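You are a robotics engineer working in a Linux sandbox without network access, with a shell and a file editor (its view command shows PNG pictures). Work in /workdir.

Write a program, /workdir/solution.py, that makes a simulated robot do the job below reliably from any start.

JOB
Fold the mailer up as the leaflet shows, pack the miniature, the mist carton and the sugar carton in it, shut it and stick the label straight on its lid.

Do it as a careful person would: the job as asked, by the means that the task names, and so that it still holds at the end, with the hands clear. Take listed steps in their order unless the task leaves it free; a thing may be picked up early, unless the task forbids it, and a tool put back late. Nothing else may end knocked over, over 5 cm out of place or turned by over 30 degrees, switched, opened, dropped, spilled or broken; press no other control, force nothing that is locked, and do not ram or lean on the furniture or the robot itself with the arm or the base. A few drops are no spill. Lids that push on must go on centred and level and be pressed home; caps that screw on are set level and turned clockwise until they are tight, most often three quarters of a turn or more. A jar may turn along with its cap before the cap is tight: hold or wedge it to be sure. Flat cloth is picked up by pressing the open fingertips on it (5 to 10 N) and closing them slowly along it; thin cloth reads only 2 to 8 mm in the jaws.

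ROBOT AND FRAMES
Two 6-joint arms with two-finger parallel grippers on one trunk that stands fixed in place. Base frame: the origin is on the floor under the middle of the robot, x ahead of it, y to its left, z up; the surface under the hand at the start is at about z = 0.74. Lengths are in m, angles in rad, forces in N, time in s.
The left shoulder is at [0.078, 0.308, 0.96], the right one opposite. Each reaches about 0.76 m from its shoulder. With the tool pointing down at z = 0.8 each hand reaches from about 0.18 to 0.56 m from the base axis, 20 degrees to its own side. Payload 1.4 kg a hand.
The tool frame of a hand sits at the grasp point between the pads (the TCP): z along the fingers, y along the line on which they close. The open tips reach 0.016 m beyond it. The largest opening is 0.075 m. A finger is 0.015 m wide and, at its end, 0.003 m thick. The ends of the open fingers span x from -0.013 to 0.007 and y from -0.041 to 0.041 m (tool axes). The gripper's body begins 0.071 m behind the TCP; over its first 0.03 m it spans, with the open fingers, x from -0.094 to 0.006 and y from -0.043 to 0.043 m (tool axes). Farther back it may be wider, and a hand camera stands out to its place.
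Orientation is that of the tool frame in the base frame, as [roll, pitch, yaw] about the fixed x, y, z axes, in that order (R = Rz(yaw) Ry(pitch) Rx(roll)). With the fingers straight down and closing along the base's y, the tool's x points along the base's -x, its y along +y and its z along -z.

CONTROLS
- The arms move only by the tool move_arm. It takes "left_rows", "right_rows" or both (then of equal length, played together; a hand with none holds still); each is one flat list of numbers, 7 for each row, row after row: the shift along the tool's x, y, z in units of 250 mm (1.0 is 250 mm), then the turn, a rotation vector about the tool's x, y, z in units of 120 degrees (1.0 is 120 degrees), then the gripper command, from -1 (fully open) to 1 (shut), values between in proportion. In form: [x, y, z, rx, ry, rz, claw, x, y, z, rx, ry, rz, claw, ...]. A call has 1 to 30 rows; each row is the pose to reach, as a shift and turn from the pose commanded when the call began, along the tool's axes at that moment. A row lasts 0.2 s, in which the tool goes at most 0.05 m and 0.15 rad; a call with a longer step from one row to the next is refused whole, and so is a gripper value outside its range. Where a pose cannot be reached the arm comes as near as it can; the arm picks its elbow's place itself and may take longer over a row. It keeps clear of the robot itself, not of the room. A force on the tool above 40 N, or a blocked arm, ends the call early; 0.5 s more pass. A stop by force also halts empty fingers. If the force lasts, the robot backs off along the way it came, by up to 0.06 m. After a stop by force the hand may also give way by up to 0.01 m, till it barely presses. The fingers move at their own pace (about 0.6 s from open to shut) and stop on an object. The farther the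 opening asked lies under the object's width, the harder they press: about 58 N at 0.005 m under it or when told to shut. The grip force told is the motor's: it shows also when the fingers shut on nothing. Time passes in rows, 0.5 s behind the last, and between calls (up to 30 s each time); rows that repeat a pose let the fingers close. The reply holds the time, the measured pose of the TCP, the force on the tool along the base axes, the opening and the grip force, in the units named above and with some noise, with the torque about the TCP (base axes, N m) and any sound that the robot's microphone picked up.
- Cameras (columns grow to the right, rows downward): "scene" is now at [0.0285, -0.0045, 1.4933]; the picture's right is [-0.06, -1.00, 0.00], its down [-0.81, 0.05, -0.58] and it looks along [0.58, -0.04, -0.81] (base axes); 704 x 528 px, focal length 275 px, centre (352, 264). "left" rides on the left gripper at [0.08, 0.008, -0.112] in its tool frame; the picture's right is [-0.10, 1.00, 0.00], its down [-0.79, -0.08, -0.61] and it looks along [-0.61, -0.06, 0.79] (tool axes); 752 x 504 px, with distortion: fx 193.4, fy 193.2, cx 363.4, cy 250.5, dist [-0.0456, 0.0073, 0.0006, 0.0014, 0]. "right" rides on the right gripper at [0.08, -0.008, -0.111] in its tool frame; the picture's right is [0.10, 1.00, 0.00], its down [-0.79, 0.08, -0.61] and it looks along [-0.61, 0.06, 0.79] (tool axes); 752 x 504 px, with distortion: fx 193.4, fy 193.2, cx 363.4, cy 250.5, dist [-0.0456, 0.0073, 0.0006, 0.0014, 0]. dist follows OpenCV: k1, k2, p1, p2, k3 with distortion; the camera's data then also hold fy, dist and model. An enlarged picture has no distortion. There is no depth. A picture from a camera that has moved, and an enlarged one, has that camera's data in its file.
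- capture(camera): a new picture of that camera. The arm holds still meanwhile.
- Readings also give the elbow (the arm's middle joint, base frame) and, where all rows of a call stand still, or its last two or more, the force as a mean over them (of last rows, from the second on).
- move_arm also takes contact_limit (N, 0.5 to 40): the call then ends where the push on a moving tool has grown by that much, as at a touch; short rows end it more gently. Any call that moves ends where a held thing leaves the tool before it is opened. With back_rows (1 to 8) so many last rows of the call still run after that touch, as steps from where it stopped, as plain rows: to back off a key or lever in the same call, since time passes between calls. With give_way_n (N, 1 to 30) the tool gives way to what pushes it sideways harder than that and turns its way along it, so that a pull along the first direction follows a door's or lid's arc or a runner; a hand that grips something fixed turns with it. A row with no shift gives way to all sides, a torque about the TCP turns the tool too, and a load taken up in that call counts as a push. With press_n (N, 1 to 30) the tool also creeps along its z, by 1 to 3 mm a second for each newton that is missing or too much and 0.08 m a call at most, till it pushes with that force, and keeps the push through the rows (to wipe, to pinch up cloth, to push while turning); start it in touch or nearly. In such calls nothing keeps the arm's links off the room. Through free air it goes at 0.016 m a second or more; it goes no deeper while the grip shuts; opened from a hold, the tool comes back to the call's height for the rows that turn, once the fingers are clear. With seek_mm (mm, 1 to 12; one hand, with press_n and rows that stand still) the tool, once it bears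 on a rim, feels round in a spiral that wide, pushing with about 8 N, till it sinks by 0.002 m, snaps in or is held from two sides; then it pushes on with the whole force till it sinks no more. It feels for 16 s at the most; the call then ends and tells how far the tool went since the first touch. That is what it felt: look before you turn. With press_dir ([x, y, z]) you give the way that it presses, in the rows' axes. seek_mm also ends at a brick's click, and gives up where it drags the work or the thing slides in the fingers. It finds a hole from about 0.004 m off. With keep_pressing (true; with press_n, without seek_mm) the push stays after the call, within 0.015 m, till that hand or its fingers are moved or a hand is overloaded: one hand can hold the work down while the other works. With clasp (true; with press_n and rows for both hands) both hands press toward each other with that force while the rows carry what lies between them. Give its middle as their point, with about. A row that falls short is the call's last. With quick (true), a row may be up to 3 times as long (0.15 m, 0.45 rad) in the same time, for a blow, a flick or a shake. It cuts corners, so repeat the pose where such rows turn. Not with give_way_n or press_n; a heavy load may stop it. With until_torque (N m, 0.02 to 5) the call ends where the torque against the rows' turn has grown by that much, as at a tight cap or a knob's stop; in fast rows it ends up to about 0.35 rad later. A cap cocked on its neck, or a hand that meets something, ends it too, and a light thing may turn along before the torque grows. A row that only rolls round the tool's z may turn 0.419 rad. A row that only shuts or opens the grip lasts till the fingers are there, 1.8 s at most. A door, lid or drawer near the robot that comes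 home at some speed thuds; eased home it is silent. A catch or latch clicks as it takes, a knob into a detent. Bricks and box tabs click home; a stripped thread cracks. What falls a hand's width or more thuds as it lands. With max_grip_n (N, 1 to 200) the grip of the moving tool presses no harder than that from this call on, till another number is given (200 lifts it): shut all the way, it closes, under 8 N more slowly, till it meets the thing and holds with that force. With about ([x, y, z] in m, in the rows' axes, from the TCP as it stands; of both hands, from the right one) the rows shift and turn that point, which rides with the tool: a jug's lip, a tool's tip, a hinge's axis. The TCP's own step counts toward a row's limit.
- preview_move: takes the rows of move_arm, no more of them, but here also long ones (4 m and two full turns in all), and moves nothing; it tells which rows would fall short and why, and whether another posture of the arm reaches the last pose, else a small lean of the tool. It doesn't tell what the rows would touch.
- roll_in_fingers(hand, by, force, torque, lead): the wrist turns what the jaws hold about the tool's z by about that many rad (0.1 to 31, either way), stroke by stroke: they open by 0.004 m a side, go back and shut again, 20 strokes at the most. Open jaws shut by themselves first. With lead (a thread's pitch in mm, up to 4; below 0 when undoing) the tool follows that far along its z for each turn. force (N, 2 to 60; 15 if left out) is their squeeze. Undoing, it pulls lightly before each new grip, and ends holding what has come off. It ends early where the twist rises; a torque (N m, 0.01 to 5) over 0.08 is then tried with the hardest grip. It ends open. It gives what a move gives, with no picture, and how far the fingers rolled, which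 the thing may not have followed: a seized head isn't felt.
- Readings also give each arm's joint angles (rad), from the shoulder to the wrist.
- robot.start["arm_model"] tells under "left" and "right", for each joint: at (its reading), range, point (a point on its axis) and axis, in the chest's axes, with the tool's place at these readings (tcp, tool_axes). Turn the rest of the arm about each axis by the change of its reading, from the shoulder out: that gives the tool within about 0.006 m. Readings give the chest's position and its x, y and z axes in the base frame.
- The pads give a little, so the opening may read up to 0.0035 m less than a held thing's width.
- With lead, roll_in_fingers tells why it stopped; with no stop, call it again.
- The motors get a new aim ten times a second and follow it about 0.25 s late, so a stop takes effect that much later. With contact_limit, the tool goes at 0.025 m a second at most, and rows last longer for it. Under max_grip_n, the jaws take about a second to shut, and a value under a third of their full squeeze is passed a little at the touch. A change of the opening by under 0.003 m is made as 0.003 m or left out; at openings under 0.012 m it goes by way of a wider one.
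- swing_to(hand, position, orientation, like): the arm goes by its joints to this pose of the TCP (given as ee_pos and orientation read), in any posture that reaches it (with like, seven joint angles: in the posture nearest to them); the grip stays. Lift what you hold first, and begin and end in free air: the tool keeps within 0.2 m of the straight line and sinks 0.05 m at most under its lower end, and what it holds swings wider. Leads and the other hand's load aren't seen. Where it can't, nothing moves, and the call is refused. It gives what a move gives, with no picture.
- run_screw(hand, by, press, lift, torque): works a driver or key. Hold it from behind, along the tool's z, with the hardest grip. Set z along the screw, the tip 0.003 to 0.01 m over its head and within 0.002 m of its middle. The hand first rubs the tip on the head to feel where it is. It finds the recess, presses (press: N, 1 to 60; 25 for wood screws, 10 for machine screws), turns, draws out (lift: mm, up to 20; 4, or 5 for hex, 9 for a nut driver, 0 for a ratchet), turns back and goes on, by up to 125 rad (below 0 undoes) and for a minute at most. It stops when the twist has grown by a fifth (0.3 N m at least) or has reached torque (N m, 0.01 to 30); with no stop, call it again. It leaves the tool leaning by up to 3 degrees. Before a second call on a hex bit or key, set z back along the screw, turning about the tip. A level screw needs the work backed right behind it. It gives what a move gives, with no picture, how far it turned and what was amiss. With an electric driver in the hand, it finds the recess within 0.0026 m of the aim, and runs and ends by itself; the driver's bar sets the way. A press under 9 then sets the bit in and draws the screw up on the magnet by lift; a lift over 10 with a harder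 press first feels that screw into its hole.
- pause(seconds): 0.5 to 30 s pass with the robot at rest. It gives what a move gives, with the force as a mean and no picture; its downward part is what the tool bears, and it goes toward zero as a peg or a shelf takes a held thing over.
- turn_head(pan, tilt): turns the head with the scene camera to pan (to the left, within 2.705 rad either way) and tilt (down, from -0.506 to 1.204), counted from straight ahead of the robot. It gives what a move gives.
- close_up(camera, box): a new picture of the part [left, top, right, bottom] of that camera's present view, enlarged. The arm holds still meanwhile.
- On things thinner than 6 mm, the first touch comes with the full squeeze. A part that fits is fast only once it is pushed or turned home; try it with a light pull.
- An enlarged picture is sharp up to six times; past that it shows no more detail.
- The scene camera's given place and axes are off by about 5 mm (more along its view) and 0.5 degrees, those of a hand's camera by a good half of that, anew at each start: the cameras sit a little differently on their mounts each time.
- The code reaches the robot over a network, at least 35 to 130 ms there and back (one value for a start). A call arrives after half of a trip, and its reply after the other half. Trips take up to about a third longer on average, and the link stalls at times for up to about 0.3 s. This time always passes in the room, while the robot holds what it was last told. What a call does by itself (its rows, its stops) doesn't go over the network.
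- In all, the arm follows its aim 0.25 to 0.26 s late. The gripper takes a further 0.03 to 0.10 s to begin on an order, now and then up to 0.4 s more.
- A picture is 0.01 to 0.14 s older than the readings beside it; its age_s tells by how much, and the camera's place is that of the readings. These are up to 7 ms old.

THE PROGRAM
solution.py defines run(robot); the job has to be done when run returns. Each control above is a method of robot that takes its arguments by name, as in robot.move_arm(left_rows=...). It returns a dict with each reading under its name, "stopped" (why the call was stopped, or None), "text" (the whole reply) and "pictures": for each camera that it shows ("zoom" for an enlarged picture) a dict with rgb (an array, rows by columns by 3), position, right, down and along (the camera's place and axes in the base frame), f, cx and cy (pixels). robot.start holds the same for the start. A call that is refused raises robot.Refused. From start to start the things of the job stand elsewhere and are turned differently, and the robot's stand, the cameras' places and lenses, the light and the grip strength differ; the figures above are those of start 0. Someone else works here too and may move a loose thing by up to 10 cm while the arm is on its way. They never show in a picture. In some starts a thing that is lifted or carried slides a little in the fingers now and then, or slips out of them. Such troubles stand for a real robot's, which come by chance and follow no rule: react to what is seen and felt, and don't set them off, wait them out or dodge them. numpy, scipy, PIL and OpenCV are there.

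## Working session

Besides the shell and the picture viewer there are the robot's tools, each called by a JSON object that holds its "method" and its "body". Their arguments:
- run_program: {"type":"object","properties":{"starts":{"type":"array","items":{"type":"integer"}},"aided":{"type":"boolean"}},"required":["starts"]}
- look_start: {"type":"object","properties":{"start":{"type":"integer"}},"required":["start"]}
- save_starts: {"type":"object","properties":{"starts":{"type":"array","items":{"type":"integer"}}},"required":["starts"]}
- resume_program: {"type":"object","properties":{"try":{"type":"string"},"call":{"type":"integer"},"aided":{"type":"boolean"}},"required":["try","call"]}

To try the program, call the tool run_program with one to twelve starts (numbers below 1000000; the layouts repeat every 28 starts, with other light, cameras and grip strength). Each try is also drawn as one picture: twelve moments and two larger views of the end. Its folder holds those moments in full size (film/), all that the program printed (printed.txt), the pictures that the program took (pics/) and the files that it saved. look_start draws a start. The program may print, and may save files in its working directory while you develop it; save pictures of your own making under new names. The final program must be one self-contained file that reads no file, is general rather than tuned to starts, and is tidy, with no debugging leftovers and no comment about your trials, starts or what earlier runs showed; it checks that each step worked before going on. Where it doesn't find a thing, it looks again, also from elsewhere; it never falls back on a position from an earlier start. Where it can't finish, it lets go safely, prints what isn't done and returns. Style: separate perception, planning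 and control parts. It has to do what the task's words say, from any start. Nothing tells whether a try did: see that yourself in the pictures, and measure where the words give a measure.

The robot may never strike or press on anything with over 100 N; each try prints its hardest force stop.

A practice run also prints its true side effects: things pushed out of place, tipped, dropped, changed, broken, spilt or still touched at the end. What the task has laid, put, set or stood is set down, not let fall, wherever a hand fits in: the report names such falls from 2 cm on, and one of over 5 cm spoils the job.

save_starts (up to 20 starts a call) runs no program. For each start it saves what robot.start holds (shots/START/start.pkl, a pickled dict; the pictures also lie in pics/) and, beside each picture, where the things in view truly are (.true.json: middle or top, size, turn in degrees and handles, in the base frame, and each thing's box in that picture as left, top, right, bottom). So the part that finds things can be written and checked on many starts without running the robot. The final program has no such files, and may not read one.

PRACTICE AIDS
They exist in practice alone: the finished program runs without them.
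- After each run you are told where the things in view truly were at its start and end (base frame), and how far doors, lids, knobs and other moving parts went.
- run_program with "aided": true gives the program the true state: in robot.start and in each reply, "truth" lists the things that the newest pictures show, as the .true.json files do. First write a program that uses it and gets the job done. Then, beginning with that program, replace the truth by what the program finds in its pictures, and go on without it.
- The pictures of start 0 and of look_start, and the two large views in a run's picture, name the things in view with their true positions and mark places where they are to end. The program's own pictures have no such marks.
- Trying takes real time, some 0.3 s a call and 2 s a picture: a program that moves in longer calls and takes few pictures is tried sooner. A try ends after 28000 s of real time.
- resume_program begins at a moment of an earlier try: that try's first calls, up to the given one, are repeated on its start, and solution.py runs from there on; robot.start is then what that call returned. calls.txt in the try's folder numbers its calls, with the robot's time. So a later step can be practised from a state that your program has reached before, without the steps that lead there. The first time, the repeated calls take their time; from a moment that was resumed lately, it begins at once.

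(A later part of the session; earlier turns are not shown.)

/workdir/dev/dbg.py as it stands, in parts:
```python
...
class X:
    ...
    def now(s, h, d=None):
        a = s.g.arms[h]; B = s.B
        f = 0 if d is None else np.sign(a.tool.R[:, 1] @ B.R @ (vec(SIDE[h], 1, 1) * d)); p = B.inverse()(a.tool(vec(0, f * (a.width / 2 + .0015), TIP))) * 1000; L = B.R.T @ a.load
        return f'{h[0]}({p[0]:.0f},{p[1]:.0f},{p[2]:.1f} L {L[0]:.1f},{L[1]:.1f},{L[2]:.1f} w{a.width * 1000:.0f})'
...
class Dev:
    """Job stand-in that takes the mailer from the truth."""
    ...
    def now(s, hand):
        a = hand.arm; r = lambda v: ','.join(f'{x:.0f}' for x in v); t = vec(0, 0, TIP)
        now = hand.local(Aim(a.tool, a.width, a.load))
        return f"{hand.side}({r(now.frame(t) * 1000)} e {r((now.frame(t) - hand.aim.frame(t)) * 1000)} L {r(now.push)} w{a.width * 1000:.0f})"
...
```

```bash
cd /workdir; cat src/10_see.py src/30_job.py src/35_slide.py src/40_fold.py
```

```text
# ----------------------------------------------------------------------------------------------
# Perception
# ----------------------------------------------------------------------------------------------

class View:
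    """A picture and the frame (right, down, along) of the camera that took it."""

    def __init__(self, picture):
        self.rgb = np.ascontiguousarray(picture['rgb'])
        axes = np.array([picture['right'], picture['down'], picture['along']], float).T
        self.frame = Frame(picture['position'], Rotation.from_matrix(axes).as_matrix())
        self.f = vec(picture['f'], picture.get('fy', picture['f']))
        self.centre = vec(picture['cx'], picture['cy'])
        self.dist = picture.get('dist')
        self.size = vec(self.rgb.shape[1], self.rgb.shape[0])
        smooth = cv2.GaussianBlur(self.rgb.astype(np.float32), (0, 0), 0.8) + 4
        self.log = np.log(smooth)
        self.light = smooth.mean(2)
        self.brown = self.log @ np.float32([1, -0.7, -0.3])

    def project(self, points, frame=None):
        frame = frame or self.frame
        d = (np.asarray(points) - frame.p) @ frame.R
        depth = np.maximum(d[..., 2], 1e-3)
        x, y = d[..., 0] / depth, d[..., 1] / depth
        if self.dist is not None:
            k1, k2, p1, p2, _ = self.dist
            r2 = np.minimum(x * x + y * y, 9.)
            s = 1 + k1 * r2 + k2 * r2 * r2
            x, y = x * s + 2 * p1 * x * y + p2 * (r2 + 2 * x * x), y * s + p1 * (r2 + 2 * y * y) + 2 * p2 * x * y
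        return np.stack([x, y], -1) * self.f + self.centre

    def shows(self, pixels, border=5):
        return np.all((pixels > border) & (pixels < self.size - border), -1)

    def sample(self, image, pixels):
        return map_coordinates(image, [pixels[..., 1], pixels[..., 0]], order=1, mode='nearest')

    def rectified(self, image, plane, xs, ys):
        """The image as it lies on a plane's x-y grid (rows follow ys), and where the picture covers it."""
        grid = np.stack([*np.meshgrid(xs, ys), np.zeros((len(ys), len(xs)))], -1)
        pixels = self.project(plane(grid)).astype(np.float32)
        return cv2.remap(image, pixels[..., 0], pixels[..., 1], cv2.INTER_LINEAR), self.shows(pixels, 1)


class Edges:
    """Places in a picture where the card ends, searched for across the expected outline."""

    def __init__(self, view, frame, points, normals, reach):
        pixels = view.project(points, frame)
        tangent = view.project(points + 1e-4 * np.cross([0, 0, 1], normals), frame) - pixels
        across = tangent[:, ::-1] * [1, -1] / np.maximum(np.linalg.norm(tangent, axis=1), 1e-9)[:, None]
        across *= np.sign(np.sum(across * (view.project(points + 1e-4 * normals, frame) - pixels), 1))[:, None]
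        steps = np.arange(-reach - 2, reach + 2.1, 0.5)
        probes = pixels[:, None] + steps[None, :, None] * across[:, None]
        brown, light = view.sample(view.brown, probes), view.sample(view.light, probes)
        drop = sum(brown[:, k:k - 8] - brown[:, 8 - k:len(steps) - k] for k in range(3)) / 3
        drop[(light[:, :-8] < 50) | (light[:, 8:] < 60)] = 0
        ahead = (points - frame.p) @ frame.R[:, 2] > 0.35 * np.linalg.norm(points - frame.p, axis=1)
        self.keep = ahead & view.shows(pixels) & (drop.max(1) > 0.05)
        self.view, self.points, self.across = view, points[self.keep], across[self.keep]
        self.found = (pixels + steps[4:-4][drop.argmax(1)][:, None] * across)[self.keep]

    def misfit(self, frame):
        return np.sum((self.view.project(self.points, frame) - self.found) * self.across, 1)


def blank_edges(view, frame, blank, reach):
    points, normals = along_outline(OUTLINE, 0.004)
    points, normals = blank(points), normals @ blank.R.T
    facing = np.sum((frame.p - points) * normals, 1) > 0
    points[:, 2] = np.where(facing, TABLE + CARD / 2, TABLE + CARD)
    return Edges(view, frame, points, normals, reach)


def fit_camera(view, frame, blank, reaches, free=np.eye(6), spread=(.03, .2)):
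    """Move a camera's frame (along the given freedoms) till the blank's outline lies on its edges."""
    x = np.zeros(free.shape[1])
    weight = 1 / np.repeat(spread, 3)
    for reach in reaches:
        edges = blank_edges(view, frame.nudged(free @ x), blank, reach)
        x = least_squares(lambda v: np.r_[edges.misfit(frame.nudged(free @ v)), weight * (free @ v)], x,
                          loss='cauchy', f_scale=max(0.7, reach / 5), x_scale=0.01, xtol=1e-4, ftol=1e-4).x
    frame = frame.nudged(free @ x)
    return frame, edges, int(np.sum(np.abs(edges.misfit(frame)) < 1.2))


def search_blank(view):
    """The blank's rough place and turn, by trying its outline everywhere on the table."""
    cell = 0.005
    xs, ys = np.arange(-0.15, 1.0, cell), np.arange(-0.7, 0.7, cell)
    plane = Frame([0, 0, TABLE + CARD])
    brown, seen = view.rectified(view.brown, plane, xs, ys)
    light, _ = view.rectified(view.light, plane, xs, ys)
    brown = cv2.GaussianBlur(brown, (0, 0), 1.2)
    slopes = np.dstack(np.gradient(brown)[::-1])
    slopes /= np.linalg.norm(slopes, axis=2, keepdims=True) + 0.01
    slopes *= cv2.erode((seen & (light > 55)).astype(np.uint8), np.ones((3, 3)))[..., None]
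    points, normals = along_outline(OUTLINE, 0.004)
    half, best = 60, (-np.inf, None)
    for yaw in range(0, 360, 3):
        template = np.zeros((2 * half + 1, 2 * half + 1, 2), np.float32)
        cells = np.round(points @ rz(yaw).T / cell).astype(int) + half
        np.add.at(template, (cells[:, 1], cells[:, 0]), -(normals @ rz(yaw).T)[:, :2])
        _, score, _, (i, j) = cv2.minMaxLoc(cv2.matchTemplate(slopes.astype(np.float32), template, cv2.TM_CCORR))
        if score > best[0]:
            best = (score, Frame([xs[i + half], ys[j + half], TABLE], rz(yaw)))
    return best[1], best[0] / len(points)


def fit_blank(view, blank, reaches=(14, 8, 5, 3)):
    """The blank's frame, refined by sliding and turning it on the table."""
    frame, _, hits = fit_camera(view, view.frame, blank, reaches, np.eye(6)[:, [0, 1, 5]])
    return view.frame @ frame.inverse() @ blank, hits


def fit_arm(model, sights):
    """Set an arm's model so that all of its camera's sights of the blank agree."""
    def misfit(x):
        parts = [0.5 * edges.misfit(model.camera(q, mount, x)) for q, mount, edges in sights]
        parts = [e / np.sqrt(1 + np.abs(e) / 3) * np.sqrt(40 / len(e)) for e in parts]
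        return np.concatenate(parts + [x / model.SPREAD])

    model.x = least_squares(misfit, model.x, x_scale=model.SPREAD, xtol=1e-4, ftol=1e-4).x


# ----------------------------------------------------------------------------------------------
# The job
# ----------------------------------------------------------------------------------------------

def parked(hand):
    return Aim(Frame([0.24, 0.52 * SIDE[hand], 1.0], DOWN), OPEN)


def find_blank(rig):
    blank, score = search_blank(rig.look())
    if score < 0.3:
        raise Trouble('the blank is not in sight')
    view = rig.look(blank(mm(0, 60, 0)), 0.46)
    return fit_blank(view, blank)[0], view


def calibrate(rig, blank, hand):
    """Look at the flat blank from several postures and fit the arm's errors."""
    arm, s = rig.arms[hand], SIDE[hand]
    middle = vec(blank.p[0], blank.p[1], TABLE)
    # place (ahead, outward, up), lean to the side, lean ahead, roll
    stations = [((0, 80, 160), 0, 0, 0), ((30, 60, 130), 10, 0, -70), ((40, 130, 120), 40, 10, -20), ((-40, 140, 110), 45, 30, 50),
                ((-40, 30, 130), 5, 30, 0), ((-20, -20, 130), 20, 10, 70), ((20, -30, 130), 0, 5, 100), ((-20, 110, 120), -15, -10, 40),
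                ((-50, 90, 110), 0, 0, -80)]
    sights = []
    for place, side, ahead, roll in stations:
        aim = Aim(Frame(middle + mm(*place) * [1, s, 1], rx(-s * side) @ ry(-ahead) @ rz(-s * roll) @ DOWN), OPEN)
        if arm.model.solve(aim.frame)[1] < 0.05:
            print('skip', hand, place)
            continue
        rig.move(speed=0.18, **{hand: [aim]})
        view, mount = rig.hand_view(hand)
        starts = [np.zeros(6)] if len(sights) > 1 else [np.r_[0, 0, 0, v] for v in np.r_[np.zeros((1, 3)), 0.07 * np.eye(3), -0.07 * np.eye(3)]]
        reaches = (16, 10, 6, 4, 3) if len(sights) > 1 else (25, 16, 10, 6, 4, 3)
        frame, edges, hits = max((fit_camera(view, view.frame.nudged(x), blank, reaches) for x in starts), key=lambda fit: fit[2])
        if hits > 90:
            sights.append((arm.true_q, mount, edges))
            arm.refit(sights)
        print(hand, hits, len(edges.points), np.round((frame.p - view.frame.p) * 1000, 1), np.round(np.degrees(logv(frame.R @ view.frame.R.T)), 1))
    print(hand, [round(float(np.median(np.abs(e.misfit(arm.model.camera(q, m))))), 2) for q, m, e in sights], np.round(arm.model.x * 1000, 1))
    rig.move(speed=0.2, **{hand: [parked(hand)]})


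def slide(hand, target, place=(20, 0), camera=90, force=8.):
    """Press the open fingertips on the floor and drag the blank to another place."""
    start = hand.job.box.frame
    touch = pose((*place, 3), (0, 0), camera, 70)
    hand.rise(110)
    hand.go(touch.shifted(0.11 * UP), touch.shifted(0.015 * UP), speed=0.18)
    hand.go(touch, touch.pushing(-force * UP), speed=0.04)
    first, last = (hand.placed(touch, frame) for frame in (start, target))
    way = last.frame.p - first.frame.p
    drag = 0.35 * force * way / max(np.linalg.norm(way), 0.01) - force * UP
    hand.rig.move(0.07, **{hand.name: [first.toward(last, 0.05).pushing(drag), last.pushing(drag)]})
    hand.job.box = Mailer(target, hand.job.box.angles)
    hand.rise(110)


def lift_edge(hand, panel, top):
    """Raise a flat panel by the friction of a fingertip on its edge."""
    hand.rise(100)
    hand.go(panel.at(0, -0.5, press=0, clear=6, up=100), panel.at(0, -0.5, press=0, clear=6, up=10), speed=0.18)
    hand.settle()
    hand.go(panel.at(0, -0.5, press=0, clear=6), speed=0.03)
    hand.go(*(panel.at(0, -0.5, squeeze, 0) for squeeze in (0, 1, 5)), speed=0.02)
    hand.go(*(panel.at(angle, -0.5, 5) for angle in steps(0, top, 3)), speed=0.03)


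def fold_back_ear(hand):
    lift_edge(hand, BACK_EAR, 36)
    hand.job.note('lifted', hand)
    hand.go(*(BACK_EAR.at(a, np.interp(a, (36, 80), (0, 12)), np.interp(a, (36, 80), (5, 0))) for a in steps(36, 90, 5)), speed=0.04)
    hand.job.note('90', hand)
    hand.go(*(BACK_EAR.at(a, 12) for a in steps(90, 168, 8)), speed=0.05)
    hand.job.note('168', hand)
    hand.rig.robot.pause(seconds=3)
    hand.go(*(BACK_EAR.at(a, 12, press=0) for a in steps(168, 80, 12)), speed=0.08)
    hand.rise(100)
    hand.job.note('free', hand)


def fold_front_wall(hand):
    lift_edge(hand, FRONT_EAR, 42)
    hand.job.note('lifted', hand)
    hand.go(FRONT_EAR.at(42, 0, press=0), FRONT_EAR.at(27, 0, press=0), FRONT_EAR.at(17, 0, press=0, clear=15), speed=0.04)
    hand.job.note('ear set', hand)
    hand.go(under_front_ear(150, 50), under_front_ear(150, 8))
    hand.go(under_front_ear(142, 2), under_front_ear(120, 2), speed=0.04)
    hand.job.note('under', hand)
    clamp = pose(on('front earR', (108, -80, 1.5), **{'front earR': 35}), (55, 0))
    hand.go(clamp.opened(12), clamp, clamp, speed=0.05)
    hand.job.note('clamp', hand)
    hand.go(*(clamp.carried(turning('front', 0, a)) for a in steps(0, 33, 6)), speed=0.05)
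    hand.job.note('33', hand)
    hand.rig.robot.pause(seconds=3)
    loose = clamp.carried(turning('front', 0, 15)).opened(30)
    hand.go(clamp.carried(turning('front', 0, 15)), loose, loose.shifted(mm(45, 0, 35)), speed=0.08)
    hand.job.note('wall set', hand)
    hand.go(FRONT_WALL.at(14, 10, press=0, clear=18, up=60), FRONT_WALL.at(14, 10, press=0, clear=18))
    hand.settle()
    hand.go(FRONT_WALL.at(14, 10, press=0), FRONT_WALL.at(14, 10, 3), speed=0.04)
    hand.job.note('touch', hand)
    last = 14
    for end in (40, 70, 100, 125, 145, 155):
        hand.go(*(FRONT_WALL.at(a, np.interp(a, (14, 60), (10, 14)), np.interp(a, (14, 60), (3, 0)), np.interp(a, (125, 155), (1, 5)))
                  for a in steps(last, end, 6)), speed=0.05)
        last = end
        hand.job.note(end, hand)
    hand.rig.robot.pause(seconds=8)
    hand.go(FRONT_WALL.at(145, 14), *(FRONT_WALL.at(a, 14, press=0) for a in steps(145, 76, 12)), speed=0.08)
    hand.go(hand.aim.shifted(mm(0, -25, 45)))
    hand.job.note('free', hand)


def fold_front_ear(hand):
    hand.rise(110)
    hand.go(on_front_ear(0, 44, 70, 85), on_front_ear(0, 44, 0, 85))
    hand.go(on_front_ear(0, 10, 0, 87), on_front_ear(20), speed=0.06)
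    hand.job.note('grip', hand)
    hand.go(*(on_front_ear(a) for a in steps(20, 162, 10)), speed=0.1)
    hand.job.note('162', hand)
    hand.rig.robot.pause(seconds=8)
    hand.go(*(on_front_ear(a) for a in steps(162, 90, 15)), on_front_ear(90, 25), on_front_ear(90, 25, 70))
    hand.job.note('free', hand)


def grip_front_wall(hand):
    hand.rise(110)
    hand.go(on_front_wall(110, 44, y=-50), on_front_wall(width=44, y=-50))
    hand.go(on_front_wall(width=10), on_front_wall(), on_front_wall(), on_front_wall(down=12), speed=0.05)


def raise_back_wall(hand):
    hand.rise(110)
    hand.go(on_back_ear(0, 0, 30, 80), on_back_ear(0, 0, 30))
    wall = 0
    for turn in (60, 58, None):
        hand.go(on_back_ear(wall, 0, 12), on_back_ear(wall, 0), on_back_ear(wall, 0), speed=0.05)
        hand.job.note('grip', hand)
        hand.go(*(on_back_ear(wall + a, a) for a in steps(0, turn or 94 - wall, 6)), speed=0.08)
        hand.job.note('turned', hand)
        if turn:
            hand.rig.robot.pause(seconds=4)
            rest = 0.6 * (wall + turn - 11)
            hand.go(*(on_back_ear(wall + a, a) for a in steps(turn, rest - wall, 8)), on_back_ear(rest, rest - wall, 14), on_back_ear(rest, 0, 14))
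            wall = rest
            hand.job.note(f'rest {rest}', hand)
    hand.go(hand.aim.pushing(-20 * UP), speed=0.04)
    hand.job.note('down', hand)


def bend_lid_back(hand):
    hand.rise(200)
    hand.go(against_lid(0, 30), against_lid(0, 4))
    hand.go(*(against_lid(a) for a in steps(0, -50, 8)), speed=0.08)
    hand.job.note('lid back', hand)
    hand.rig.robot.pause(seconds=3)
    hand.go(*(against_lid(a, 5) for a in steps(-50, -10, 10)), against_lid(0, 25))
    hand.job.note('lid free', hand)


def get_under_side(hand, lifted):
    holder, held = hand.other, hand.other.aim
    hand.go(under_side(220, 140), under_side(255, 50))
    holder.go(held.pushing((0, 0, 0)), *lifted, speed=0.06)
    hand.job.note('raised', holder)
    hand.go(under_side(255, 8))
    hand.go(under_side(215, 8), under_side(212, 30), speed=0.05)
    hand.job.note('under', hand)
    holder.go(*lifted[-2::-1], held.pushing((0, 0, 0)), held, speed=0.06)
    hand.job.note('down', hand, holder)


def roll_side(hand):
    holder = hand.other
    hand.go(*(behind_side(a) for a in steps(15, 60, 8)), speed=0.08)
    hand.job.note('60', hand)
    hand.go(*(behind_side(a) for a in steps(60, 90, 8)), speed=0.08)
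    hand.job.note('90', hand)
    hand.go(*(over_side(a) for a in steps(0, 90, 15)), speed=0.05)
    hand.job.note('over', hand)
    hand.job.keep()
    for angle in (105, 120, 135, 150, 160, 170):
        hand.job.tgo(hand, over_side(angle), speed=0.05)
    hand.job.note(170, hand)
    clicks = hand.rig.clicks
    for attempt in range(3):
        hand.job.tgo(hand, astride_side(15, 20, OUT), astride_side(15, 32), speed=0.04)
        hand.job.tgo(hand, astride_side(0, 32), astride_side(0, 32), speed=0.04, max_grip_n=3)
        hand.job.note(f"shut {hand.rig.reply[hand.name + '_gripper_force']}", hand)
        for z, force in ((29, 5), (26, 10), (22, 15), (17, 20)):
            if hand.rig.clicks == clicks:
                hand.job.tgo(hand, astride_side(0, z, -force * UP), speed=0.04)
                hand.job.note(force, hand)
        if hand.rig.clicks > clicks:
            break


def carry(hand, target):
    """Lift the mailer by what the hand holds and set it down at another place."""
    held = hand.aim.pushing((0, 0, 0))
    lifted = held.shifted(0.035 * UP)
    hand.go(held, lifted, speed=0.08)
    hand.job.box = Mailer(target, hand.job.box.angles)
    hand.go(lifted)
    hand.go(held, held.pushing(-12 * UP), speed=0.06)
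```

```bash
cd /workdir; cat dev/dbg.py dev/chk.py dev/off.py dev/mk.sh dev/e3.py dev/f5.py dev/show.sh; head -c 5000 runs/047_start5/printed.txt
```

```text
import pickle
np.set_printoptions(precision=4, suppress=True, linewidth=170)
LOG = []



class Spy:
    """Counts calls, and logs pictures and truth."""
    def __init__(self, robot):
        self.r = robot; self.start = robot.start; self.Refused = robot.Refused; self.n = globals().get('CALL0', 0); self.truth = {}
    def __getattr__(self, name):
        def call(**kw):
            rep = getattr(self.r, name)(**kw); self.n += 1
            txt = rep.get('text', '')
            if name == 'move_arm' and (globals().get('VERB') or any(w in txt.lower() for w in ('short', 'sound', 'click', 'microphone', 'heard'))):
                print(f'#{self.n} TEXT', ' / '.join(l for l in txt.split('\n') if not l.startswith(('left_', 'right_', 'chest', 'head', 't:')))[:420])
            if rep.get('truth'):
                self.truth = {t['name'].replace('mailer ', ''): t for t in rep['truth']}
            return rep
        return call


def angles(g, tag=''):
    T = g.robot.truth
    m = T.get('mailer', {})
    print(f'#{g.robot.n} t={g.reply["t"]}', tag, m.get('centre'), m.get('yaw'), m.get('tilt'), ' '.join(f"{''.join(w[0] for w in k.split())}={t['now']:.0f}" for k, t in sorted(T.items()) if 'now' in t and abs(t['now']) > 0.5))


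def tell(g, h, tag='', F=None):
    a = g.arms[h]; F = (F or Frame()).inverse()
    print(f'#{g.robot.n}', tag, h[0], 'tip', np.round(F(a.tool(vec(0, 0, TIP))) * 1000, 1), 'err', np.round(F.R @ (a.tool(vec(0, 0, TIP)) - a.aim.frame(vec(0, 0, TIP))) * 1000, 1),
          'L', np.round(F.R @ a.load, 1), 'w', a.width)


def keep(g, **extra):
    """Store the state for a resume from this call."""
    st = dict(arms={h: dict(x=a.model.x, lash=a.lash, lead=a.lead, goal=a.goal, command=(a.command.frame.p, a.command.frame.R, a.command.width), aim=(a.aim.frame.p, a.aim.frame.R, a.aim.width, a.aim.push)) for h, a in g.arms.items()},
              eye=(g.eye_error.p, g.eye_error.R), n=g.robot.n, reply={k: v for k, v in g.reply.items() if k not in ('pictures', 'truth', 'text')},
              extra={k: (('F', v.p, v.R) if isinstance(v, Frame) else v) for k, v in extra.items()})
    pickle.dump(st, open(f'state{g.robot.n}.pkl', 'wb'))
    print('kept', g.robot.n)


def restore(robot):
    st = pickle.loads(STATE)
    r = Spy(robot); r.n = st['n']; r.start = st['reply']
    g = Rig(r)
    for h, s in st['arms'].items():
        a = g.arms[h]; a.model.x, a.lash, a.lead, a.goal = s['x'], s['lash'], s['lead'], s['goal']
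        a.command = Aim(Frame(*s['command'][:2]), s['command'][2]); a.aim = Aim(Frame(*s['aim'][:2]), *s['aim'][2:])
    g.eye_error = Frame(*st['eye'])
    g.look()
    return g, {k: (Frame(v[1], v[2]) if isinstance(v, tuple) and v and v[0] == 'F' else v) for k, v in st['extra'].items()}


def tipaim(P, z, xh, w=0., push=(0, 0, 0), finger=0):
    """Fingertip at P (mm), fingers along z, tool x near xh."""
    z = unit(z); x = unit(np.asarray(xh, float) - z * (z @ xh)); R = np.array([x, np.cross(z, x), z]).T
    return Aim(Frame(np.asarray(P, float) / 1000 - R @ vec(0, finger * (w / 2 + 0.0015), TIP), R), w, push)
def sd(d): return np.sin(np.radians(d))
def cd(d): return np.cos(np.radians(d))
def snap(g, B, tag='', at=(0, 40, 20), size=0.42):
    v = g.look(B(mm(*at)), size); angles(g, tag); return v


def tellf(g, h, tag, F, finger):
    a = g.arms[h]; F = F.inverse(); o = vec(0, finger * (a.width / 2 + 0.0015), TIP); o2 = vec(0, finger * (a.aim.width / 2 + 0.0015), TIP)
    print(f'#{g.robot.n}', tag, h[0], 'tip', np.round(F(a.tool(o)) * 1000, 1), 'aim', np.round(F(a.aim.frame(o2)) * 1000, 1), 'L', np.round(F.R @ a.load, 1), 'w', a.width)


def tip(hand, P, lean=(0, 0), x=270, w=0., push=(0, 0, 0), finger=None):
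    """Left-hand wording, mirrored for the right."""
    m = vec(SIDE[hand], 1, 1)
    z = unit(m * [np.tan(np.radians(lean[0])), np.tan(np.radians(lean[1])), -1]); xh = m * [cd(x), sd(x), 0]
    y = unit(np.cross(z, xh)); R = np.array([np.cross(y, z), y, z]).T
    f = 0 if finger is None else np.sign(y @ (m * finger))
    return Aim(Frame(m * mm(*P) - R @ vec(0, f * (w / 1000 / 2 + 0.0015), TIP), R), w / 1000, m * push)


def tt(g, h, tag, F, finger=None):
    a = g.arms[h]; f = 0 if finger is None else np.sign(a.tool.R[:, 1] @ F.R @ (vec(SIDE[h], 1, 1) * finger)); F = F.inverse()
    o = vec(0, f * (a.width / 2 + 0.0015), TIP); o2 = vec(0, f * (a.aim.width / 2 + 0.0015), TIP)
    r = lambda v: ','.join(f'{x:.0f}' for x in v)
    print(f'  {tag} {h[0]} tip {r(F(a.tool(o)) * 1000)} aim {r(F(a.aim.frame(o2)) * 1000)} L {np.round(F.R @ a.load, 1)} w {a.width * 1000:.1f}')


_HV = {}
def hzoom(g, h, p, r=30, name=None):
    if h not in _HV:
        v, mount = g.hand_view(h); _HV[h] = (v, mount)
    v, mount = _HV[h]; u = v.project(np.asarray(p, float), mount)
    rgb = g.robot.close_up(camera=h, box=[int(u[0] - r * 1.5), int(u[1] - r), int(u[0] + r * 1.5), int(u[1] + r)])['pictures']['zoom']['rgb']
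    if name: cv2.imwrite(name + '.png', cv2.cvtColor(np.ascontiguousarray(rgb), cv2.COLOR_RGB2BGR))
    return rgb
def ang(g, *names):
    T = g.robot.truth
    return [round(T[n]['now']) if n in T else None for n in names]


class X:
    """Experiment helper."""
    def __init__(s, robot):
        s.g, s.st = restore(robot); s.B = s.st['blank']; s.C = s.st.get('C') or s.B @ s.true().inverse()
    def true(s):
        m = s.g.robot.truth['mailer']; return Frame([*m['centre'][:2], TABLE], rz(m['yaw']))
    def go(s, speed=0.1, **k): s.g.move(speed=speed, **{h: [a.carried(s.B) if a else None for a in v] for h, v in k.items()})
    def tgo(s, speed=0.1, **k):
        try: s.go(speed, **k)
        except Trouble as e: print('   !!', str(e)[:110])
    def drive(s, h, aims, most=8, speed=0.06): s.g.drive(h, [a.carried(s.B) for a in aims], most, speed)
    def S(s, *n, at=(0, 40, 30), size=0.45):
        s.g.look(s.B(mm(*at)), size); m = s.g.robot.truth['mailer']; c = (s.B.inverse() @ s.C)(m['centre']) * 1000
        short = {''.join(w[0] for w in k.split()): t for k, t in s.g.robot.truth.items() if 'now' in t}
        return ' '.join(f"{k}={t['now']:.0f}" for k, t in sorted(short.items()) if abs(t['now']) > 0.7) + f" |box {c[0]:.0f},{c[1]:.0f},{c[2]:.0f} {wrap(m['yaw'] - s.B.yaw):.0f} t{m['tilt']}"
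    def now(s, h, d=None):
        a = s.g.arms[h]; B = s.B
        f = 0 if d is None else np.sign(a.tool.R[:, 1] @ B.R @ (vec(SIDE[h], 1, 1) * d)); p = B.inverse()(a.tool(vec(0, f * (a.width / 2 + .0015), TIP))) * 1000; L = B.R.T @ a.load
        return f'{h[0]}({p[0]:.0f},{p[1]:.0f},{p[2]:.1f} L {L[0]:.1f},{L[1]:.1f},{L[2]:.1f} w{a.width * 1000:.0f})'
    def keep(s, **k): keep(s.g, blank=s.B, C=s.C, **k)
    def sync(s):
        s.S(); s.B = s.C @ s.true()
    def lift(s, h, crease, r, y, top=60, N=3.5, T=1., verbose=True):
        D = (-1, 0, 0)
        def A(a, out=0., n=N, t=T, up=0.):
            rr = r + 1.5 + out
            return tip(h, (-crease - rr * cd(a) - 1. * sd(a), y, 1.5 + rr * sd(a) - 1. * cd(a) + up), (8, 0), 270, 40, n * vec(cd(a), 0, -sd(a)) + t * vec(sd(a), 0, cd(a)), finger=D)
        s.go(**{h: [A(0, 6, 0, 0, 100), A(0, 6, 0, 0, 10)]}); s.g.settle(h)
        s.go(0.03, **{h: [A(0, 6, 0, 0)]})
        s.go(0.02, **{h: [A(0, 0, 0, 0), A(0, 0, 1, 0), A(0, 0, N, 0)]}); print('touch', s.now(h, D))
        for a in np.arange(6, top + 1, 6):
            s.go(0.03, **{h: [A(b) for b in (a - 3, a)]})
            if verbose: print(a, s.now(h, D), s.S())
        s.go(0.04, **{h: [A(top, 0, 0, 0), A(top - 15, 0, 0, 0), A(top - 25, 15, 0, 0)]}); print('free', s.S())


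class Dev:
    """Job stand-in that takes the mailer from the truth."""
    def __init__(s, robot):
        s.rig, s.st = restore(robot); B = s.st['blank']; s.C = s.st.get('C') or B @ s.true().inverse()
        s.box = Mailer(B); s.hands = {h: Hand(s, h) for h in HANDS}; s.L, s.R = s.hands['left'], s.hands['right']
    def true(s):
        m = s.rig.robot.truth['mailer']; return Frame([*m['centre'][:2], TABLE], rz(m['yaw']))
    def S(s, at=(0, 40, 40), size=0.5):
        B = s.box.frame; s.rig.look(B(mm(*at)), size); T = s.rig.robot.truth; m = T['mailer']; c = (B.inverse() @ s.C)(m['centre']) * 1000
        short = {''.join(w[0] for w in k.split()): t for k, t in T.items() if 'now' in t}
        return ' '.join(f"{k}={t['now']:.0f}" for k, t in sorted(short.items()) if abs(t['now']) > 1.5) + f" |box {c[0]:.0f},{c[1]:.0f},{c[2]:.0f} {wrap(m['yaw'] - B.yaw):.0f} t{m['tilt']}"
    def now(s, hand):
        a = hand.arm; r = lambda v: ','.join(f'{x:.0f}' for x in v); t = vec(0, 0, TIP)
        now = hand.local(Aim(a.tool, a.width, a.load))
        return f"{hand.side}({r(now.frame(t) * 1000)} e {r((now.frame(t) - hand.aim.frame(t)) * 1000)} L {r(now.push)} w{a.width * 1000:.0f})"
    def note(s, tag, *hands, **k):
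        print(f'#{s.rig.robot.n}', tag, *(s.now(h) for h in hands), s.S(**k))
    def observe(s):
        s.S(); s.box = Mailer(s.C @ s.true())
    def keep(s, **k): keep(s.rig, blank=s.box.frame, C=s.C, **k)
    def tgo(s, hand, *a, **k):
        try: hand.go(*a, **k)
        except Trouble as e: print('   !!', str(e)[20:90])
from scipy.spatial import cKDTree
def panel_dist(M,name,pts):
    loc=M.place(name).inverse()(pts); poly=PANELS[name][3][:,:2]
    a=poly; b=np.roll(poly,-1,0); d=b-a
    t=np.clip(((loc[:,None,:2]-a)*d).sum(2)/(d*d).sum(1),0,1)
    e=np.linalg.norm(loc[:,None,:2]-a-t[...,None]*d,axis=2).min(1)
    x,y=loc[:,0:1],loc[:,1:2]
    ins=(((a[:,1]>y)!=(b[:,1]>y))&(x<a[:,0]+(y-a[:,1])*d[:,0]/np.where(d[:,1]==0,1e-9,d[:,1]))).sum(1)%2==1
    return np.hypot(np.where(ins,0,e),loc[:,2]-0.0015)-0.0015
def arm_pts(h,aim):
    q,room=inverse(h,aim.frame); _,P,ax=chain(h,q); out=[]
    for a,b,r in ((P[1],P[2],.04),(P[2],P[3],.033),(P[3],P[4],.03),(P[4],P[4]+SIDE[h]*ax[4]*0.085,.03)):
        for s in np.linspace(0,1,8): out.append((*(a+s*(b-a)),r))
    return np.array(out),room,q
def allpts(aim): 
    f,r=hand_points(aim.width); return aim.frame(np.vstack([f,r]))
def hands_gap(al,ar):
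    L=np.vstack([np.c_[allpts(al),np.zeros(len(allpts(al)))],arm_pts('left',al)[0]]); R=np.vstack([np.c_[allpts(ar),np.zeros(len(allpts(ar)))],arm_pts('right',ar)[0]])
    from scipy.spatial.distance import cdist
    return (cdist(L[:,:3],R[:,:3])-L[:,3:]-R[:,3]).min()
def plat(h,a):
    P=np.vstack([np.c_[allpts(a),np.zeros(len(allpts(a)))],arm_pts(h,a)[0][12:]])
    d=np.c_[P[:,0]-0.15,P[:,2]-0.865]
    return (np.where(d.max(1)>0,np.linalg.norm(np.maximum(d,0),axis=1),d.max(1))-P[:,3]).min()
def report(M,tag='',near=6,**aims):
    s=tag
    for h,a in aims.items():
        q,room=inverse(h,a.frame); p=allpts(a); f,r=hand_points(a.width); hi=np.r_[f[:,2]<TIP-0.012,np.ones(len(r),bool)]
        s+=f' | {h[0]} room {room:.2f}'+(f'(J{np.argmin(np.minimum(q-Q_LO,Q_HI-q))+1})' if room<0.15 else '')+f' tbl {(p[hi,2].min()-TABLE)*1000:.0f}'
        if plat(h,cmd(h,a))<0.05: s+=f' PLAT {plat(h,cmd(h,a))*1000:.0f}'
        for n in PANELS:
            d=panel_dist(M,n,p[hi]).min()*1000
            if d<near: s+=f' {n}:{d:.0f}'
    if len(aims)==2: s+=f' | gap {hands_gap(aims["left"],aims["right"])*1000:.0f} cmd {hands_gap(cmd("left",aims["left"]),cmd("right",aims["right"]))*1000:.0f}'
    print(s)
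def draw(M,aims,views=((0,90),(0,0),(90,0)),scale=1000,size=420,out='pics/m.png',centre=(0,30,70)):
    ims=[]
    for az,el in views:
        R=(M.frame.R@rz(az)@rx(90-el)); c=M.frame(mm(*centre)); im=np.full((size,size,3),255,np.uint8)
        def pr(p): q=(p-c)@R; return np.round(np.c_[size/2+q[:,0]*scale,size/2-q[:,1]*scale]).astype(np.int32)
        for n in PANELS: cv2.polylines(im,[pr(M.outline(n))],True,(40,90,150),1,cv2.LINE_AA)
        for a,col in zip(aims,((200,60,0),(0,130,0),(0,0,200),(150,0,150))):
            for u in pr(allpts(a)): cv2.circle(im,tuple(u),1,col,-1)
        ims.append(im)
    return np.hstack(ims)
def cmd(h,a):
    q=inverse(h,a.frame)[0]; tool,P,ax=chain(h,q); return Aim(forward(h,q+np.cross(ax,tool(vec(0,0,TIP))-P)@a.push/STIFFNESS),a.width)
def Bx(x,y=0,yaw=-90): return Frame([x,y,TABLE],rz(yaw))
def rep(B,ang_,tag,near=5,**k): report(Mailer(B,ang_),tag,near=near,**{h:(a.mirrored() if h=='left' else a).carried(B) for h,a in k.items()})
import sys,os,glob,json,time
for f in sorted(glob.glob('/workdir/src/*.py'))+['/workdir/dev/dbg.py']: exec(compile(open(f).read(),f,'exec'))
sys.path.insert(0,'/workdir/dev')
from mont import mont
def lastrun(): return sorted(glob.glob('/workdir/runs/*'))[-1]
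def bgr(v): return cv2.cvtColor(v.rgb,cv2.COLOR_RGB2BGR)
def loadview(png):
    j=json.load(open(png[:-4]+'.json')); j['rgb']=cv2.cvtColor(cv2.imread(png),cv2.COLOR_BGR2RGB); return View(j)
def truth(i):
    T={}
    for c in ['scene','right','left']:
        for t in json.load(open(f'/workdir/shots/{i}/pics/000_{c}.true.json'))['things']: T[t['name']]=t
    return T
def dots(im,uv,col=(0,0,255),r=1):
    for u in np.atleast_2d(uv):
        if np.abs(u).max()<3000: cv2.circle(im,tuple(np.round(u*8).astype(int)),r*8,col,-1,cv2.LINE_AA,3)
exec(open('/workdir/dev/chk.py').read())
#!/bin/bash
# usage: mk.sh main.py [state.pkl]
cd /workdir; cat src/*.py dev/dbg.py $1 > solution.py
if [ -n "$2" ]; then python3 -c "print('\nSTATE =', repr(open('$2','rb').read()))" >> solution.py; fi
python3 -m py_compile solution.py

def run(robot):
    g = Rig(Spy(robot))
    g.move(speed=0.2, left=[parked('left')], right=[parked('right')])
    g.robot.turn_head(pan=0., tilt=1.1)
    blank, view = find_blank(g)
    frame, _, hits = fit_camera(view, view.frame, blank, (3, 2), spread=(.005, .01))
    print(blank.p, blank.yaw, hits, frame.p - view.frame.p)
    g.eye_error = frame @ view.frame.inverse()
    for h in HANDS: calibrate(g, blank, h)
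    keep(g, blank=blank)
    for h in HANDS:
        s=SIDE[h]
        for P,R in ((vec(0.40,-0.045+s*0.03,TABLE+CARD),DOWN),(vec(0.36,-0.045+s*0.18,TABLE),rx(-s*45)@DOWN)):
            def at(z): return Aim(Frame(P+vec(0,0,z)-R[:,2]*TIP,R),0.)
            g.move(**{h:[at(0.12),at(0.03)]}); tell(g,h,'above')
            g.settle(h); tell(g,h,'settled')
            for z in (0.012,0.006,0.0,-0.005,-0.01,-0.02,-0.03):
                g.move(speed=0.04,**{h:[at(z)]}); tell(g,h,z); print('    ',np.round(1000*(inverse(h,g.arms[h].command.frame)[0]-g.arms[h].q)), g.reply[h+'_moment'])
            g.move(**{h:[at(0.12)]})
        g.move(**{h:[parked(h)]})

def run(robot):
    j = Dev(robot); L, R = j.L, j.R
    j.observe()
    L.go(astride_side(16, 36, y=-15), astride_side(0, 36, y=-15), astride_side(0, 36, y=-15), astride_side(0, 36, -10*UP, y=-15), speed=0.05, max_grip_n=200); j.note('L holds', L)
    a = R.aim.pushing((0,0,0)); R.go(a, a.opened(16), speed=0.05); j.note('R open', R)
    R.go(a.opened(16).shifted(mm(0,-40,60)), pose((170,-20,150),(30,10)));  j.note('R off', L)
    carry(L, Frame([0.40,0.085,TABLE], rz(-90))); j.note('carried', L); j.observe(); j.keep()
    get_under_side(R, [L.aim.pushing((0,0,0)).shifted(0.035*UP)]); j.observe(); j.keep()
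    roll_side(R); j.keep()
#!/bin/bash
cd /workdir; d=$(ls -d runs/* | tail -1); echo $d $(date +%T); cat $d/printed.txt | cut -c1-${1:-200}; ls $d/pics | grep png | sed 's/.png//' | tr '\n' ' '
#418 L holds L(91,-19,31 e 1,-4,-5 L 1,-2,-5 w9) fw=88 lfe=89 liw=99 low=90 lwt=82 rbe=93 rfe=93 |box -1,-3,2 1 t0
#421 R open R(61,70,120 e -31,48,87 L -4,9,-22 w16) bw=90 fw=88 l=-26 lfe=89 liw=99 low=90 lwt=81 rbe=95 |box 2,6,6 2 t3
#424 R off L(89,-15,32 e -1,-0,-4 L 1,-2,-4 w9) bw=90 fw=88 l=-26 lfe=89 liw=100 low=90 lwt=81 rbe=95 rfe=92 |box 2,4,5 2 t2
#431 carried L(93,-23,31 e 3,-8,-5 L -0,1,-15 w9) bw=90 fw=89 l=-26 lfe=90 liw=100 low=90 lwt=81 rbe=94 rfe=92 |box -3,-8,2 -1 t0
kept 433
#437 raised L(89,-9,71 e 2,-1,0 L -0,-1,4 w9) bw=90 fw=89 l=-26 lfe=89 liw=100 low=90 lwt=81 |box 2,5,40 -0 t1
#442 under R(176,64,122 e -36,59,92 L 16,-17,-17 w0) bw=90 fw=89 lfe=89 liw=100 low=90 lwt=81 rbe=94 |box 2,5,40 -0 t1
#445 down R(177,65,121 e -35,60,91 L 16,-17,-17 w0) L(90,-17,30 e 4,-9,-6 L -0,1,-14 w9) bw=90 fw=89 l=-26 lfe=90 liw=100 low=90 lwt=81 |box 0,-2,1 -0 t0
kept 447
#449 60 R(134,35,190 e -27,40,100 L 7,-9,-11 w19) bw=90 fw=89 l=-26 lfe=90 liw=100 low=90 lwt=81 rbe=94 |box -0,0,1 -0 t0
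#452 90 R(95,33,206 e -28,38,108 L 5,-9,-6 w58) bw=90 fw=89 l=-26 lfe=90 liw=100 low=90 lwt=81 rfe=92 |box -0,0,1 -0 t0
#455 over R(46,47,172 e -27,52,106 L -12,4,-24 w58) bw=90 fw=89 l=-26 lfe=90 liw=100 low=90 lwt=81 rbe=94 |box -0,0,1 -0 t0
kept 456
#468 170 R(52,62,126 e -35,67,108 L -9,8,-34 w20) bw=90 fw=89 l=-26 lfe=90 liw=100 low=90 lwt=81 rbe=94 |box -0,0,1 -0 t0
#473 shut 3.7 R(56,57,149 e -34,62,117 L -8,6,-30 w0) bw=89 fw=89 l=-26 lfe=90 liw=100 low=90 lwt=81 rbe=94 |box -0,0,1 -0 t0
#476 5 R(59,56,128 e -31,61,99 L -8,7,-33 w0) bw=89 fw=89 l=-26 lfe=90 liw=100 low=90 lwt=81 rbe=94 |box -0,0,1 -0 t0
#479 10 R(68,50,100 e -22,55,74 L -6,5,-33 w0) bw=89 fw=89 l=-26 lfe=90 liw=100 low=90 lwt=81 rbe=94 rfe=92 |box -0,0,1 -0 t0
#482 15 R(77,43,75 e -13,48,53 L -5,3,-32 w0) bw=89 fw=89 l=-26 lfe=90 liw=100 low=90 lwt=81 rbe=94 rfe=92 |box -0,0,1 -0 t0
#485 20 R(85,38,56 e -5,43,39 L -4,2,-32 w0) bw=89 fw=89 lfe=90 liw=100 low=90 lwt=81 rbe=84 rfe=92 |box -0,0,1 -0 t0
#490 shut 13.8 R(57,58,149 e -33,63,117 L -7,6,-29 w0) bw=89 fw=89 l=-26 lfe=90 liw=100 low=90 lwt=81 rbe=76 |box -0,0,1 -0 t0
#493 5 R(61,57,128 e -29,62,99 L -7,6,-32 w0) bw=89 fw=89 l=-26 lfe=90 liw=100 low=90 lwt=81 rbe=76 |box -0,0,1 -0 t0
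#496 10 R(69,50,97 e -21,55,71 L -6,4,-32 w0) bw=89 fw=89 l=-26 lfe=90 liw=100 low=90 lwt=81 rbe=76 rfe=92 |box -0,0,1 -0 t0
#499 15 R(79,43,76 e -11,48,54 L -5,3,-32 w0) bw=89 fw=89 l=-26 lfe=90 liw=100 low=90 lwt=81 rbe=76 rfe=92 |box -0,0,1 -0 t0
#502 20 R(86,36,53 e -4,41,36 L -4,1,-32 w0) bw=89 fw=89 lfe=90 liw=100 low=90 lwt=81 rbe=74 rfe=92 |box -0,0,1 -0 t0
#507 shut 14.5 R(57,59,149 e -33,64,117 L -7,5,-29 w0) bw=89 fw=89 l=-26 lfe=90 liw=100 low=90 lwt=81 rbe=76 |box -0,0,1 -0 t0
#510 5 R(60,57,130 e -30,62,101 L -8,6,-33 w0) bw=89 fw=89 l=-26 lfe=90 liw=100 low=90 lwt=81 rbe=76 |box -0,0,1 -0 t0
#513 10 R(69,49,97 e -21,54,71 L -6,4,-32 w0) bw=89 fw=89 l=-26 lfe=90 liw=100 low=90 lwt=81 rbe=76 rfe=92 |box -0,0,1 -0 t0
#516 15 R(80,43,73 e -10,48,51 L -5,2,-31 w0) bw=89 fw=89 l=-26 lfe=90 liw=100 low=90 lwt=81 rbe=76 rfe=92 |box -0,0,1 -0 t0
#519 20 R(86,38,55 e -4,43,38 L -4,1,-32 w0) bw=89 fw=89 lfe=90 liw=100 low=90 lwt=81 rbe=74 rfe=92 |box -0,0,1 -0 t0
kept 520
```

View /workdir/runs/047_start5/film.png

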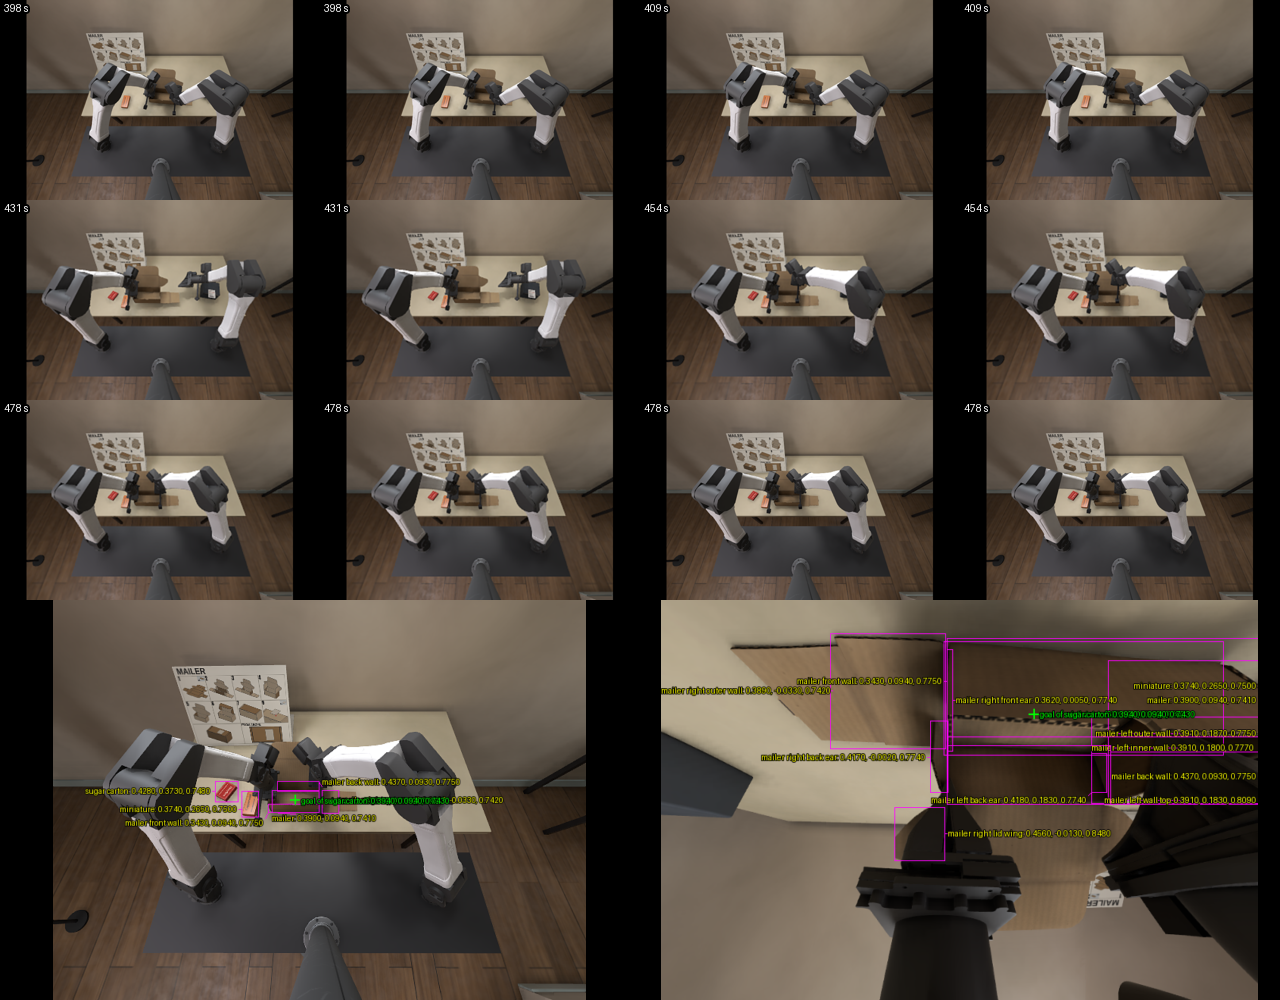

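```bash
cd /workdir; cat runs/046_start5/printed.txt | cut -c1-260; sed -n '385,424p' runs/047_start5/calls.txt | cut -c1-220; cat dev/f4.py
```

```text
#395 up L(91,-4,29 e 1,1,-1 L 0,-1,4 w14) bw=91 fw=86 lbe=89 lfe=89 liw=109 low=90 lwt=69 rbe=92 rfe=93 |box 0,0,2 -0 t0
     grip 0.0
#398 shut L(90,-4,29 e 0,1,-1 L 0,-1,4 w9) bw=91 fw=86 lbe=90 lfe=90 liw=110 low=90 lwt=70 rbe=92 rfe=93 |box 0,0,2 -0 t0
     grip 21.3
#401 down 5 L(90,-4,27 e 0,1,0 L -0,1,-7 w9) bw=91 fw=86 lbe=90 lfe=90 liw=110 low=90 lwt=70 rbe=92 rfe=93 |box 0,0,2 -0 t0
     grip 21.2
#404 down 10 L(90,-6,26 e -0,-1,2 L -0,2,-16 w9) bw=91 fw=86 lbe=90 lfe=90 liw=110 low=90 lwt=70 rbe=92 rfe=93 |box 0,0,1 -0 t0
     grip 21.5
#407 down 15 L(90,-7,24 e -0,-2,4 L -0,3,-23 w9) bw=91 fw=86 lbe=90 lfe=89 liw=109 low=90 lwt=71 rbe=92 rfe=93 |box 0,-1,1 -0 t0
     grip 21.0
#410 TEXT left joints allow a turn about the tool's z of: [2.793, -1.396] / heard: click
#410 down 20 L(91,-11,17 e 1,-6,3 L -0,3,-28 w9) bw=91 fw=86 lbe=89 lfe=89 liw=100 low=90 lwt=80 rbe=92 rfe=93 |box 0,-1,1 -0 t0
     grip 22.8
#413 open L(91,-2,27 e 1,3,7 L -0,0,-1 w24) bw=91 fw=88 lbe=89 lfe=89 liw=98 low=90 lwt=81 rbe=92 rfe=93 |box 0,0,2 -0 t0
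     grip 0.0
kept 414
385 395.4 s close_up
386 395.5 s preview_move
387 396.5 s move_arm
388 396.6 s close_up
389 396.7 s preview_move
390 397.7 s move_arm
391 397.8 s close_up
392 397.9 s capture
393 398.1 s close_up
394 398.2 s preview_move
395 399.8 s move_arm
396 399.9 s close_up
397 400.0 s preview_move
398 401.4 s move_arm
399 401.5 s close_up
400 401.6 s preview_move
401 402.6 s move_arm
402 402.7 s close_up
403 402.9 s preview_move
404 403.9 s move_arm
405 403.9 s close_up
406 404.1 s preview_move
407 405.1 s move_arm
408 405.2 s close_up
409 405.3 s preview_move
410 406.3 s move_arm
411 406.4 s close_up
412 406.6 s preview_move
413 409.2 s move_arm
414 409.2 s close_up
415 409.4 s capture
416 409.5 s close_up
417 409.6 s preview_move
418 412.4 s move_arm
419 412.5 s close_up
420 412.7 s preview_move
421 415.3 s move_arm
422 415.4 s close_up
423 415.5 s preview_move
424 418.5 s move_arm

def run(robot):
    j = Dev(robot); L, R = j.L, j.R
    get_under_side(L, [R.aim.pushing((0,0,0)).shifted(0.042*UP)]); j.observe(); j.keep()
    roll_side(L); j.keep()
```

```bash
cd /workdir; cat runs/045_start5/printed.txt | cut -c1-230 | head -40; cat > dev/f6.py <<'E'

def run(robot):
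    j = Dev(robot); L, R = j.L, j.R
    print(j.now(R), R.arm.command.frame.p, R.arm.reading.p)
    r = robot.preview_move(right_rows=[0,0,0,0,0,0,1])
    print({k: v for k, v in r.items() if k != 'pictures'})
    r = robot.preview_move(right_rows=[0,0,-4,0,0,0,1])
    print(r['text'])
    r = robot.move_arm(right_rows=[0,0,0,0,0,0,1])
    print({k: v for k, v in r.items() if k not in ('pictures','truth')})
E
dev/mk.sh dev/f6.py runs/046_start5/state414.pkl
```

```text
#345 raised R(89,25,77 e -1,-0,3 L 1,-0,0 w2) bw=63 fw=86 l=-26 rbe=91 rfe=93 |box 2,3,24 2 t28
#350 under L(214,2,26 e 2,-3,-4 L -1,-0,0 w0) bw=63 l=-26 liw=3 low=7 lwt=4 rbe=90 rfe=93 |box 4,6,23 1 t27
#353 down L(213,2,27 e 1,-3,-3 L -1,-0,0 w0) R(93,20,25 e 3,-6,-7 L 1,-0,-19 w2) bw=91 fw=86 liw=6 low=11 lwt=6 rbe=92 rfe=93 |box 5,-0,2 2 t0
kept 355
#357 60 L(160,-5,90 e -1,0,1 L -2,0,-1 w19) bw=91 liw=7 low=53 lwt=8 rbe=95 rfe=96 |box 3,-5,2 3 t0
#360 90 L(121,-5,100 e -2,0,2 L -1,1,-2 w58) lfe=88 liw=6 low=84 lwt=7 rbe=96 rfe=96 |box 3,-5,2 3 t0
#363 over L(73,-5,67 e 1,-0,0 L -2,2,-6 w58) lbe=98 lfe=90 liw=18 low=90 lwt=68 rbe=96 rfe=97 |box 3,-5,1 3 t0
kept 364
#366 105 L(73,-5,57 e 2,-0,-0 L -1,1,-4 w55) lbe=98 lfe=90 liw=26 low=90 lwt=78 rbe=96 rfe=97 |box 3,-5,1 3 t0
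#369 120 L(71,-5,47 e -2,-0,1 L -0,0,-4 w49) lbe=98 lfe=90 liw=39 low=90 lwt=81 rbe=96 rfe=97 |box 3,-5,1 3 t0
#372 135 L(72,-5,37 e -4,0,1 L 1,0,-3 w43) lbe=98 lfe=90 liw=44 low=90 lwt=91 rbe=96 rfe=97 |box 3,-5,1 3 t0
#375 150 L(76,-4,28 e -4,1,1 L 1,0,-2 w35) lbe=96 lfe=90 liw=51 low=90 lwt=98 rbe=96 rfe=97 |box 3,-5,1 3 t0
#378 160 L(80,-5,21 e -4,-0,1 L 0,1,-6 w28) lbe=95 lfe=90 liw=62 low=90 lwt=98 rbe=96 rfe=97 |box 3,-5,1 3 t0
#381 170 L(83,-5,21 e -4,0,4 L 0,2,-7 w21) lbe=95 lfe=90 liw=85 low=90 lwt=82 rbe=96 rfe=97 |box 3,-5,1 3 t0
   !! stopped in row 1 (left hand): the held thing left the tool; the comman
#384 home L(89,-5,19 e 0,0,0 L -0,0,0 w14) R(86,27,35 e -0,5,2 L -0,-0,-21 w2) lbe=89 lfe=89 liw=109 low=90 lwt=70 rbe=95 rfe=95 |box 1,1,4 2 t2
#387 home L(96,-2,15 e 6,3,1 L 2,0,-3 w14) R(84,25,33 e -2,2,1 L 0,-0,-21 w2) lbe=89 lfe=89 liw=110 low=90 lwt=69 rbe=92 rfe=94 |box -2,1,2 1 t1
#390 home L(99,-7,5 e 9,-2,-3 L 2,0,-5 w14) R(83,24,33 e -3,1,0 L 0,-0,-20 w2) lbe=89 lfe=89 liw=110 low=90 lwt=69 rbe=92 rfe=93 |box -5,-1,1 1 t0
kept 391
```

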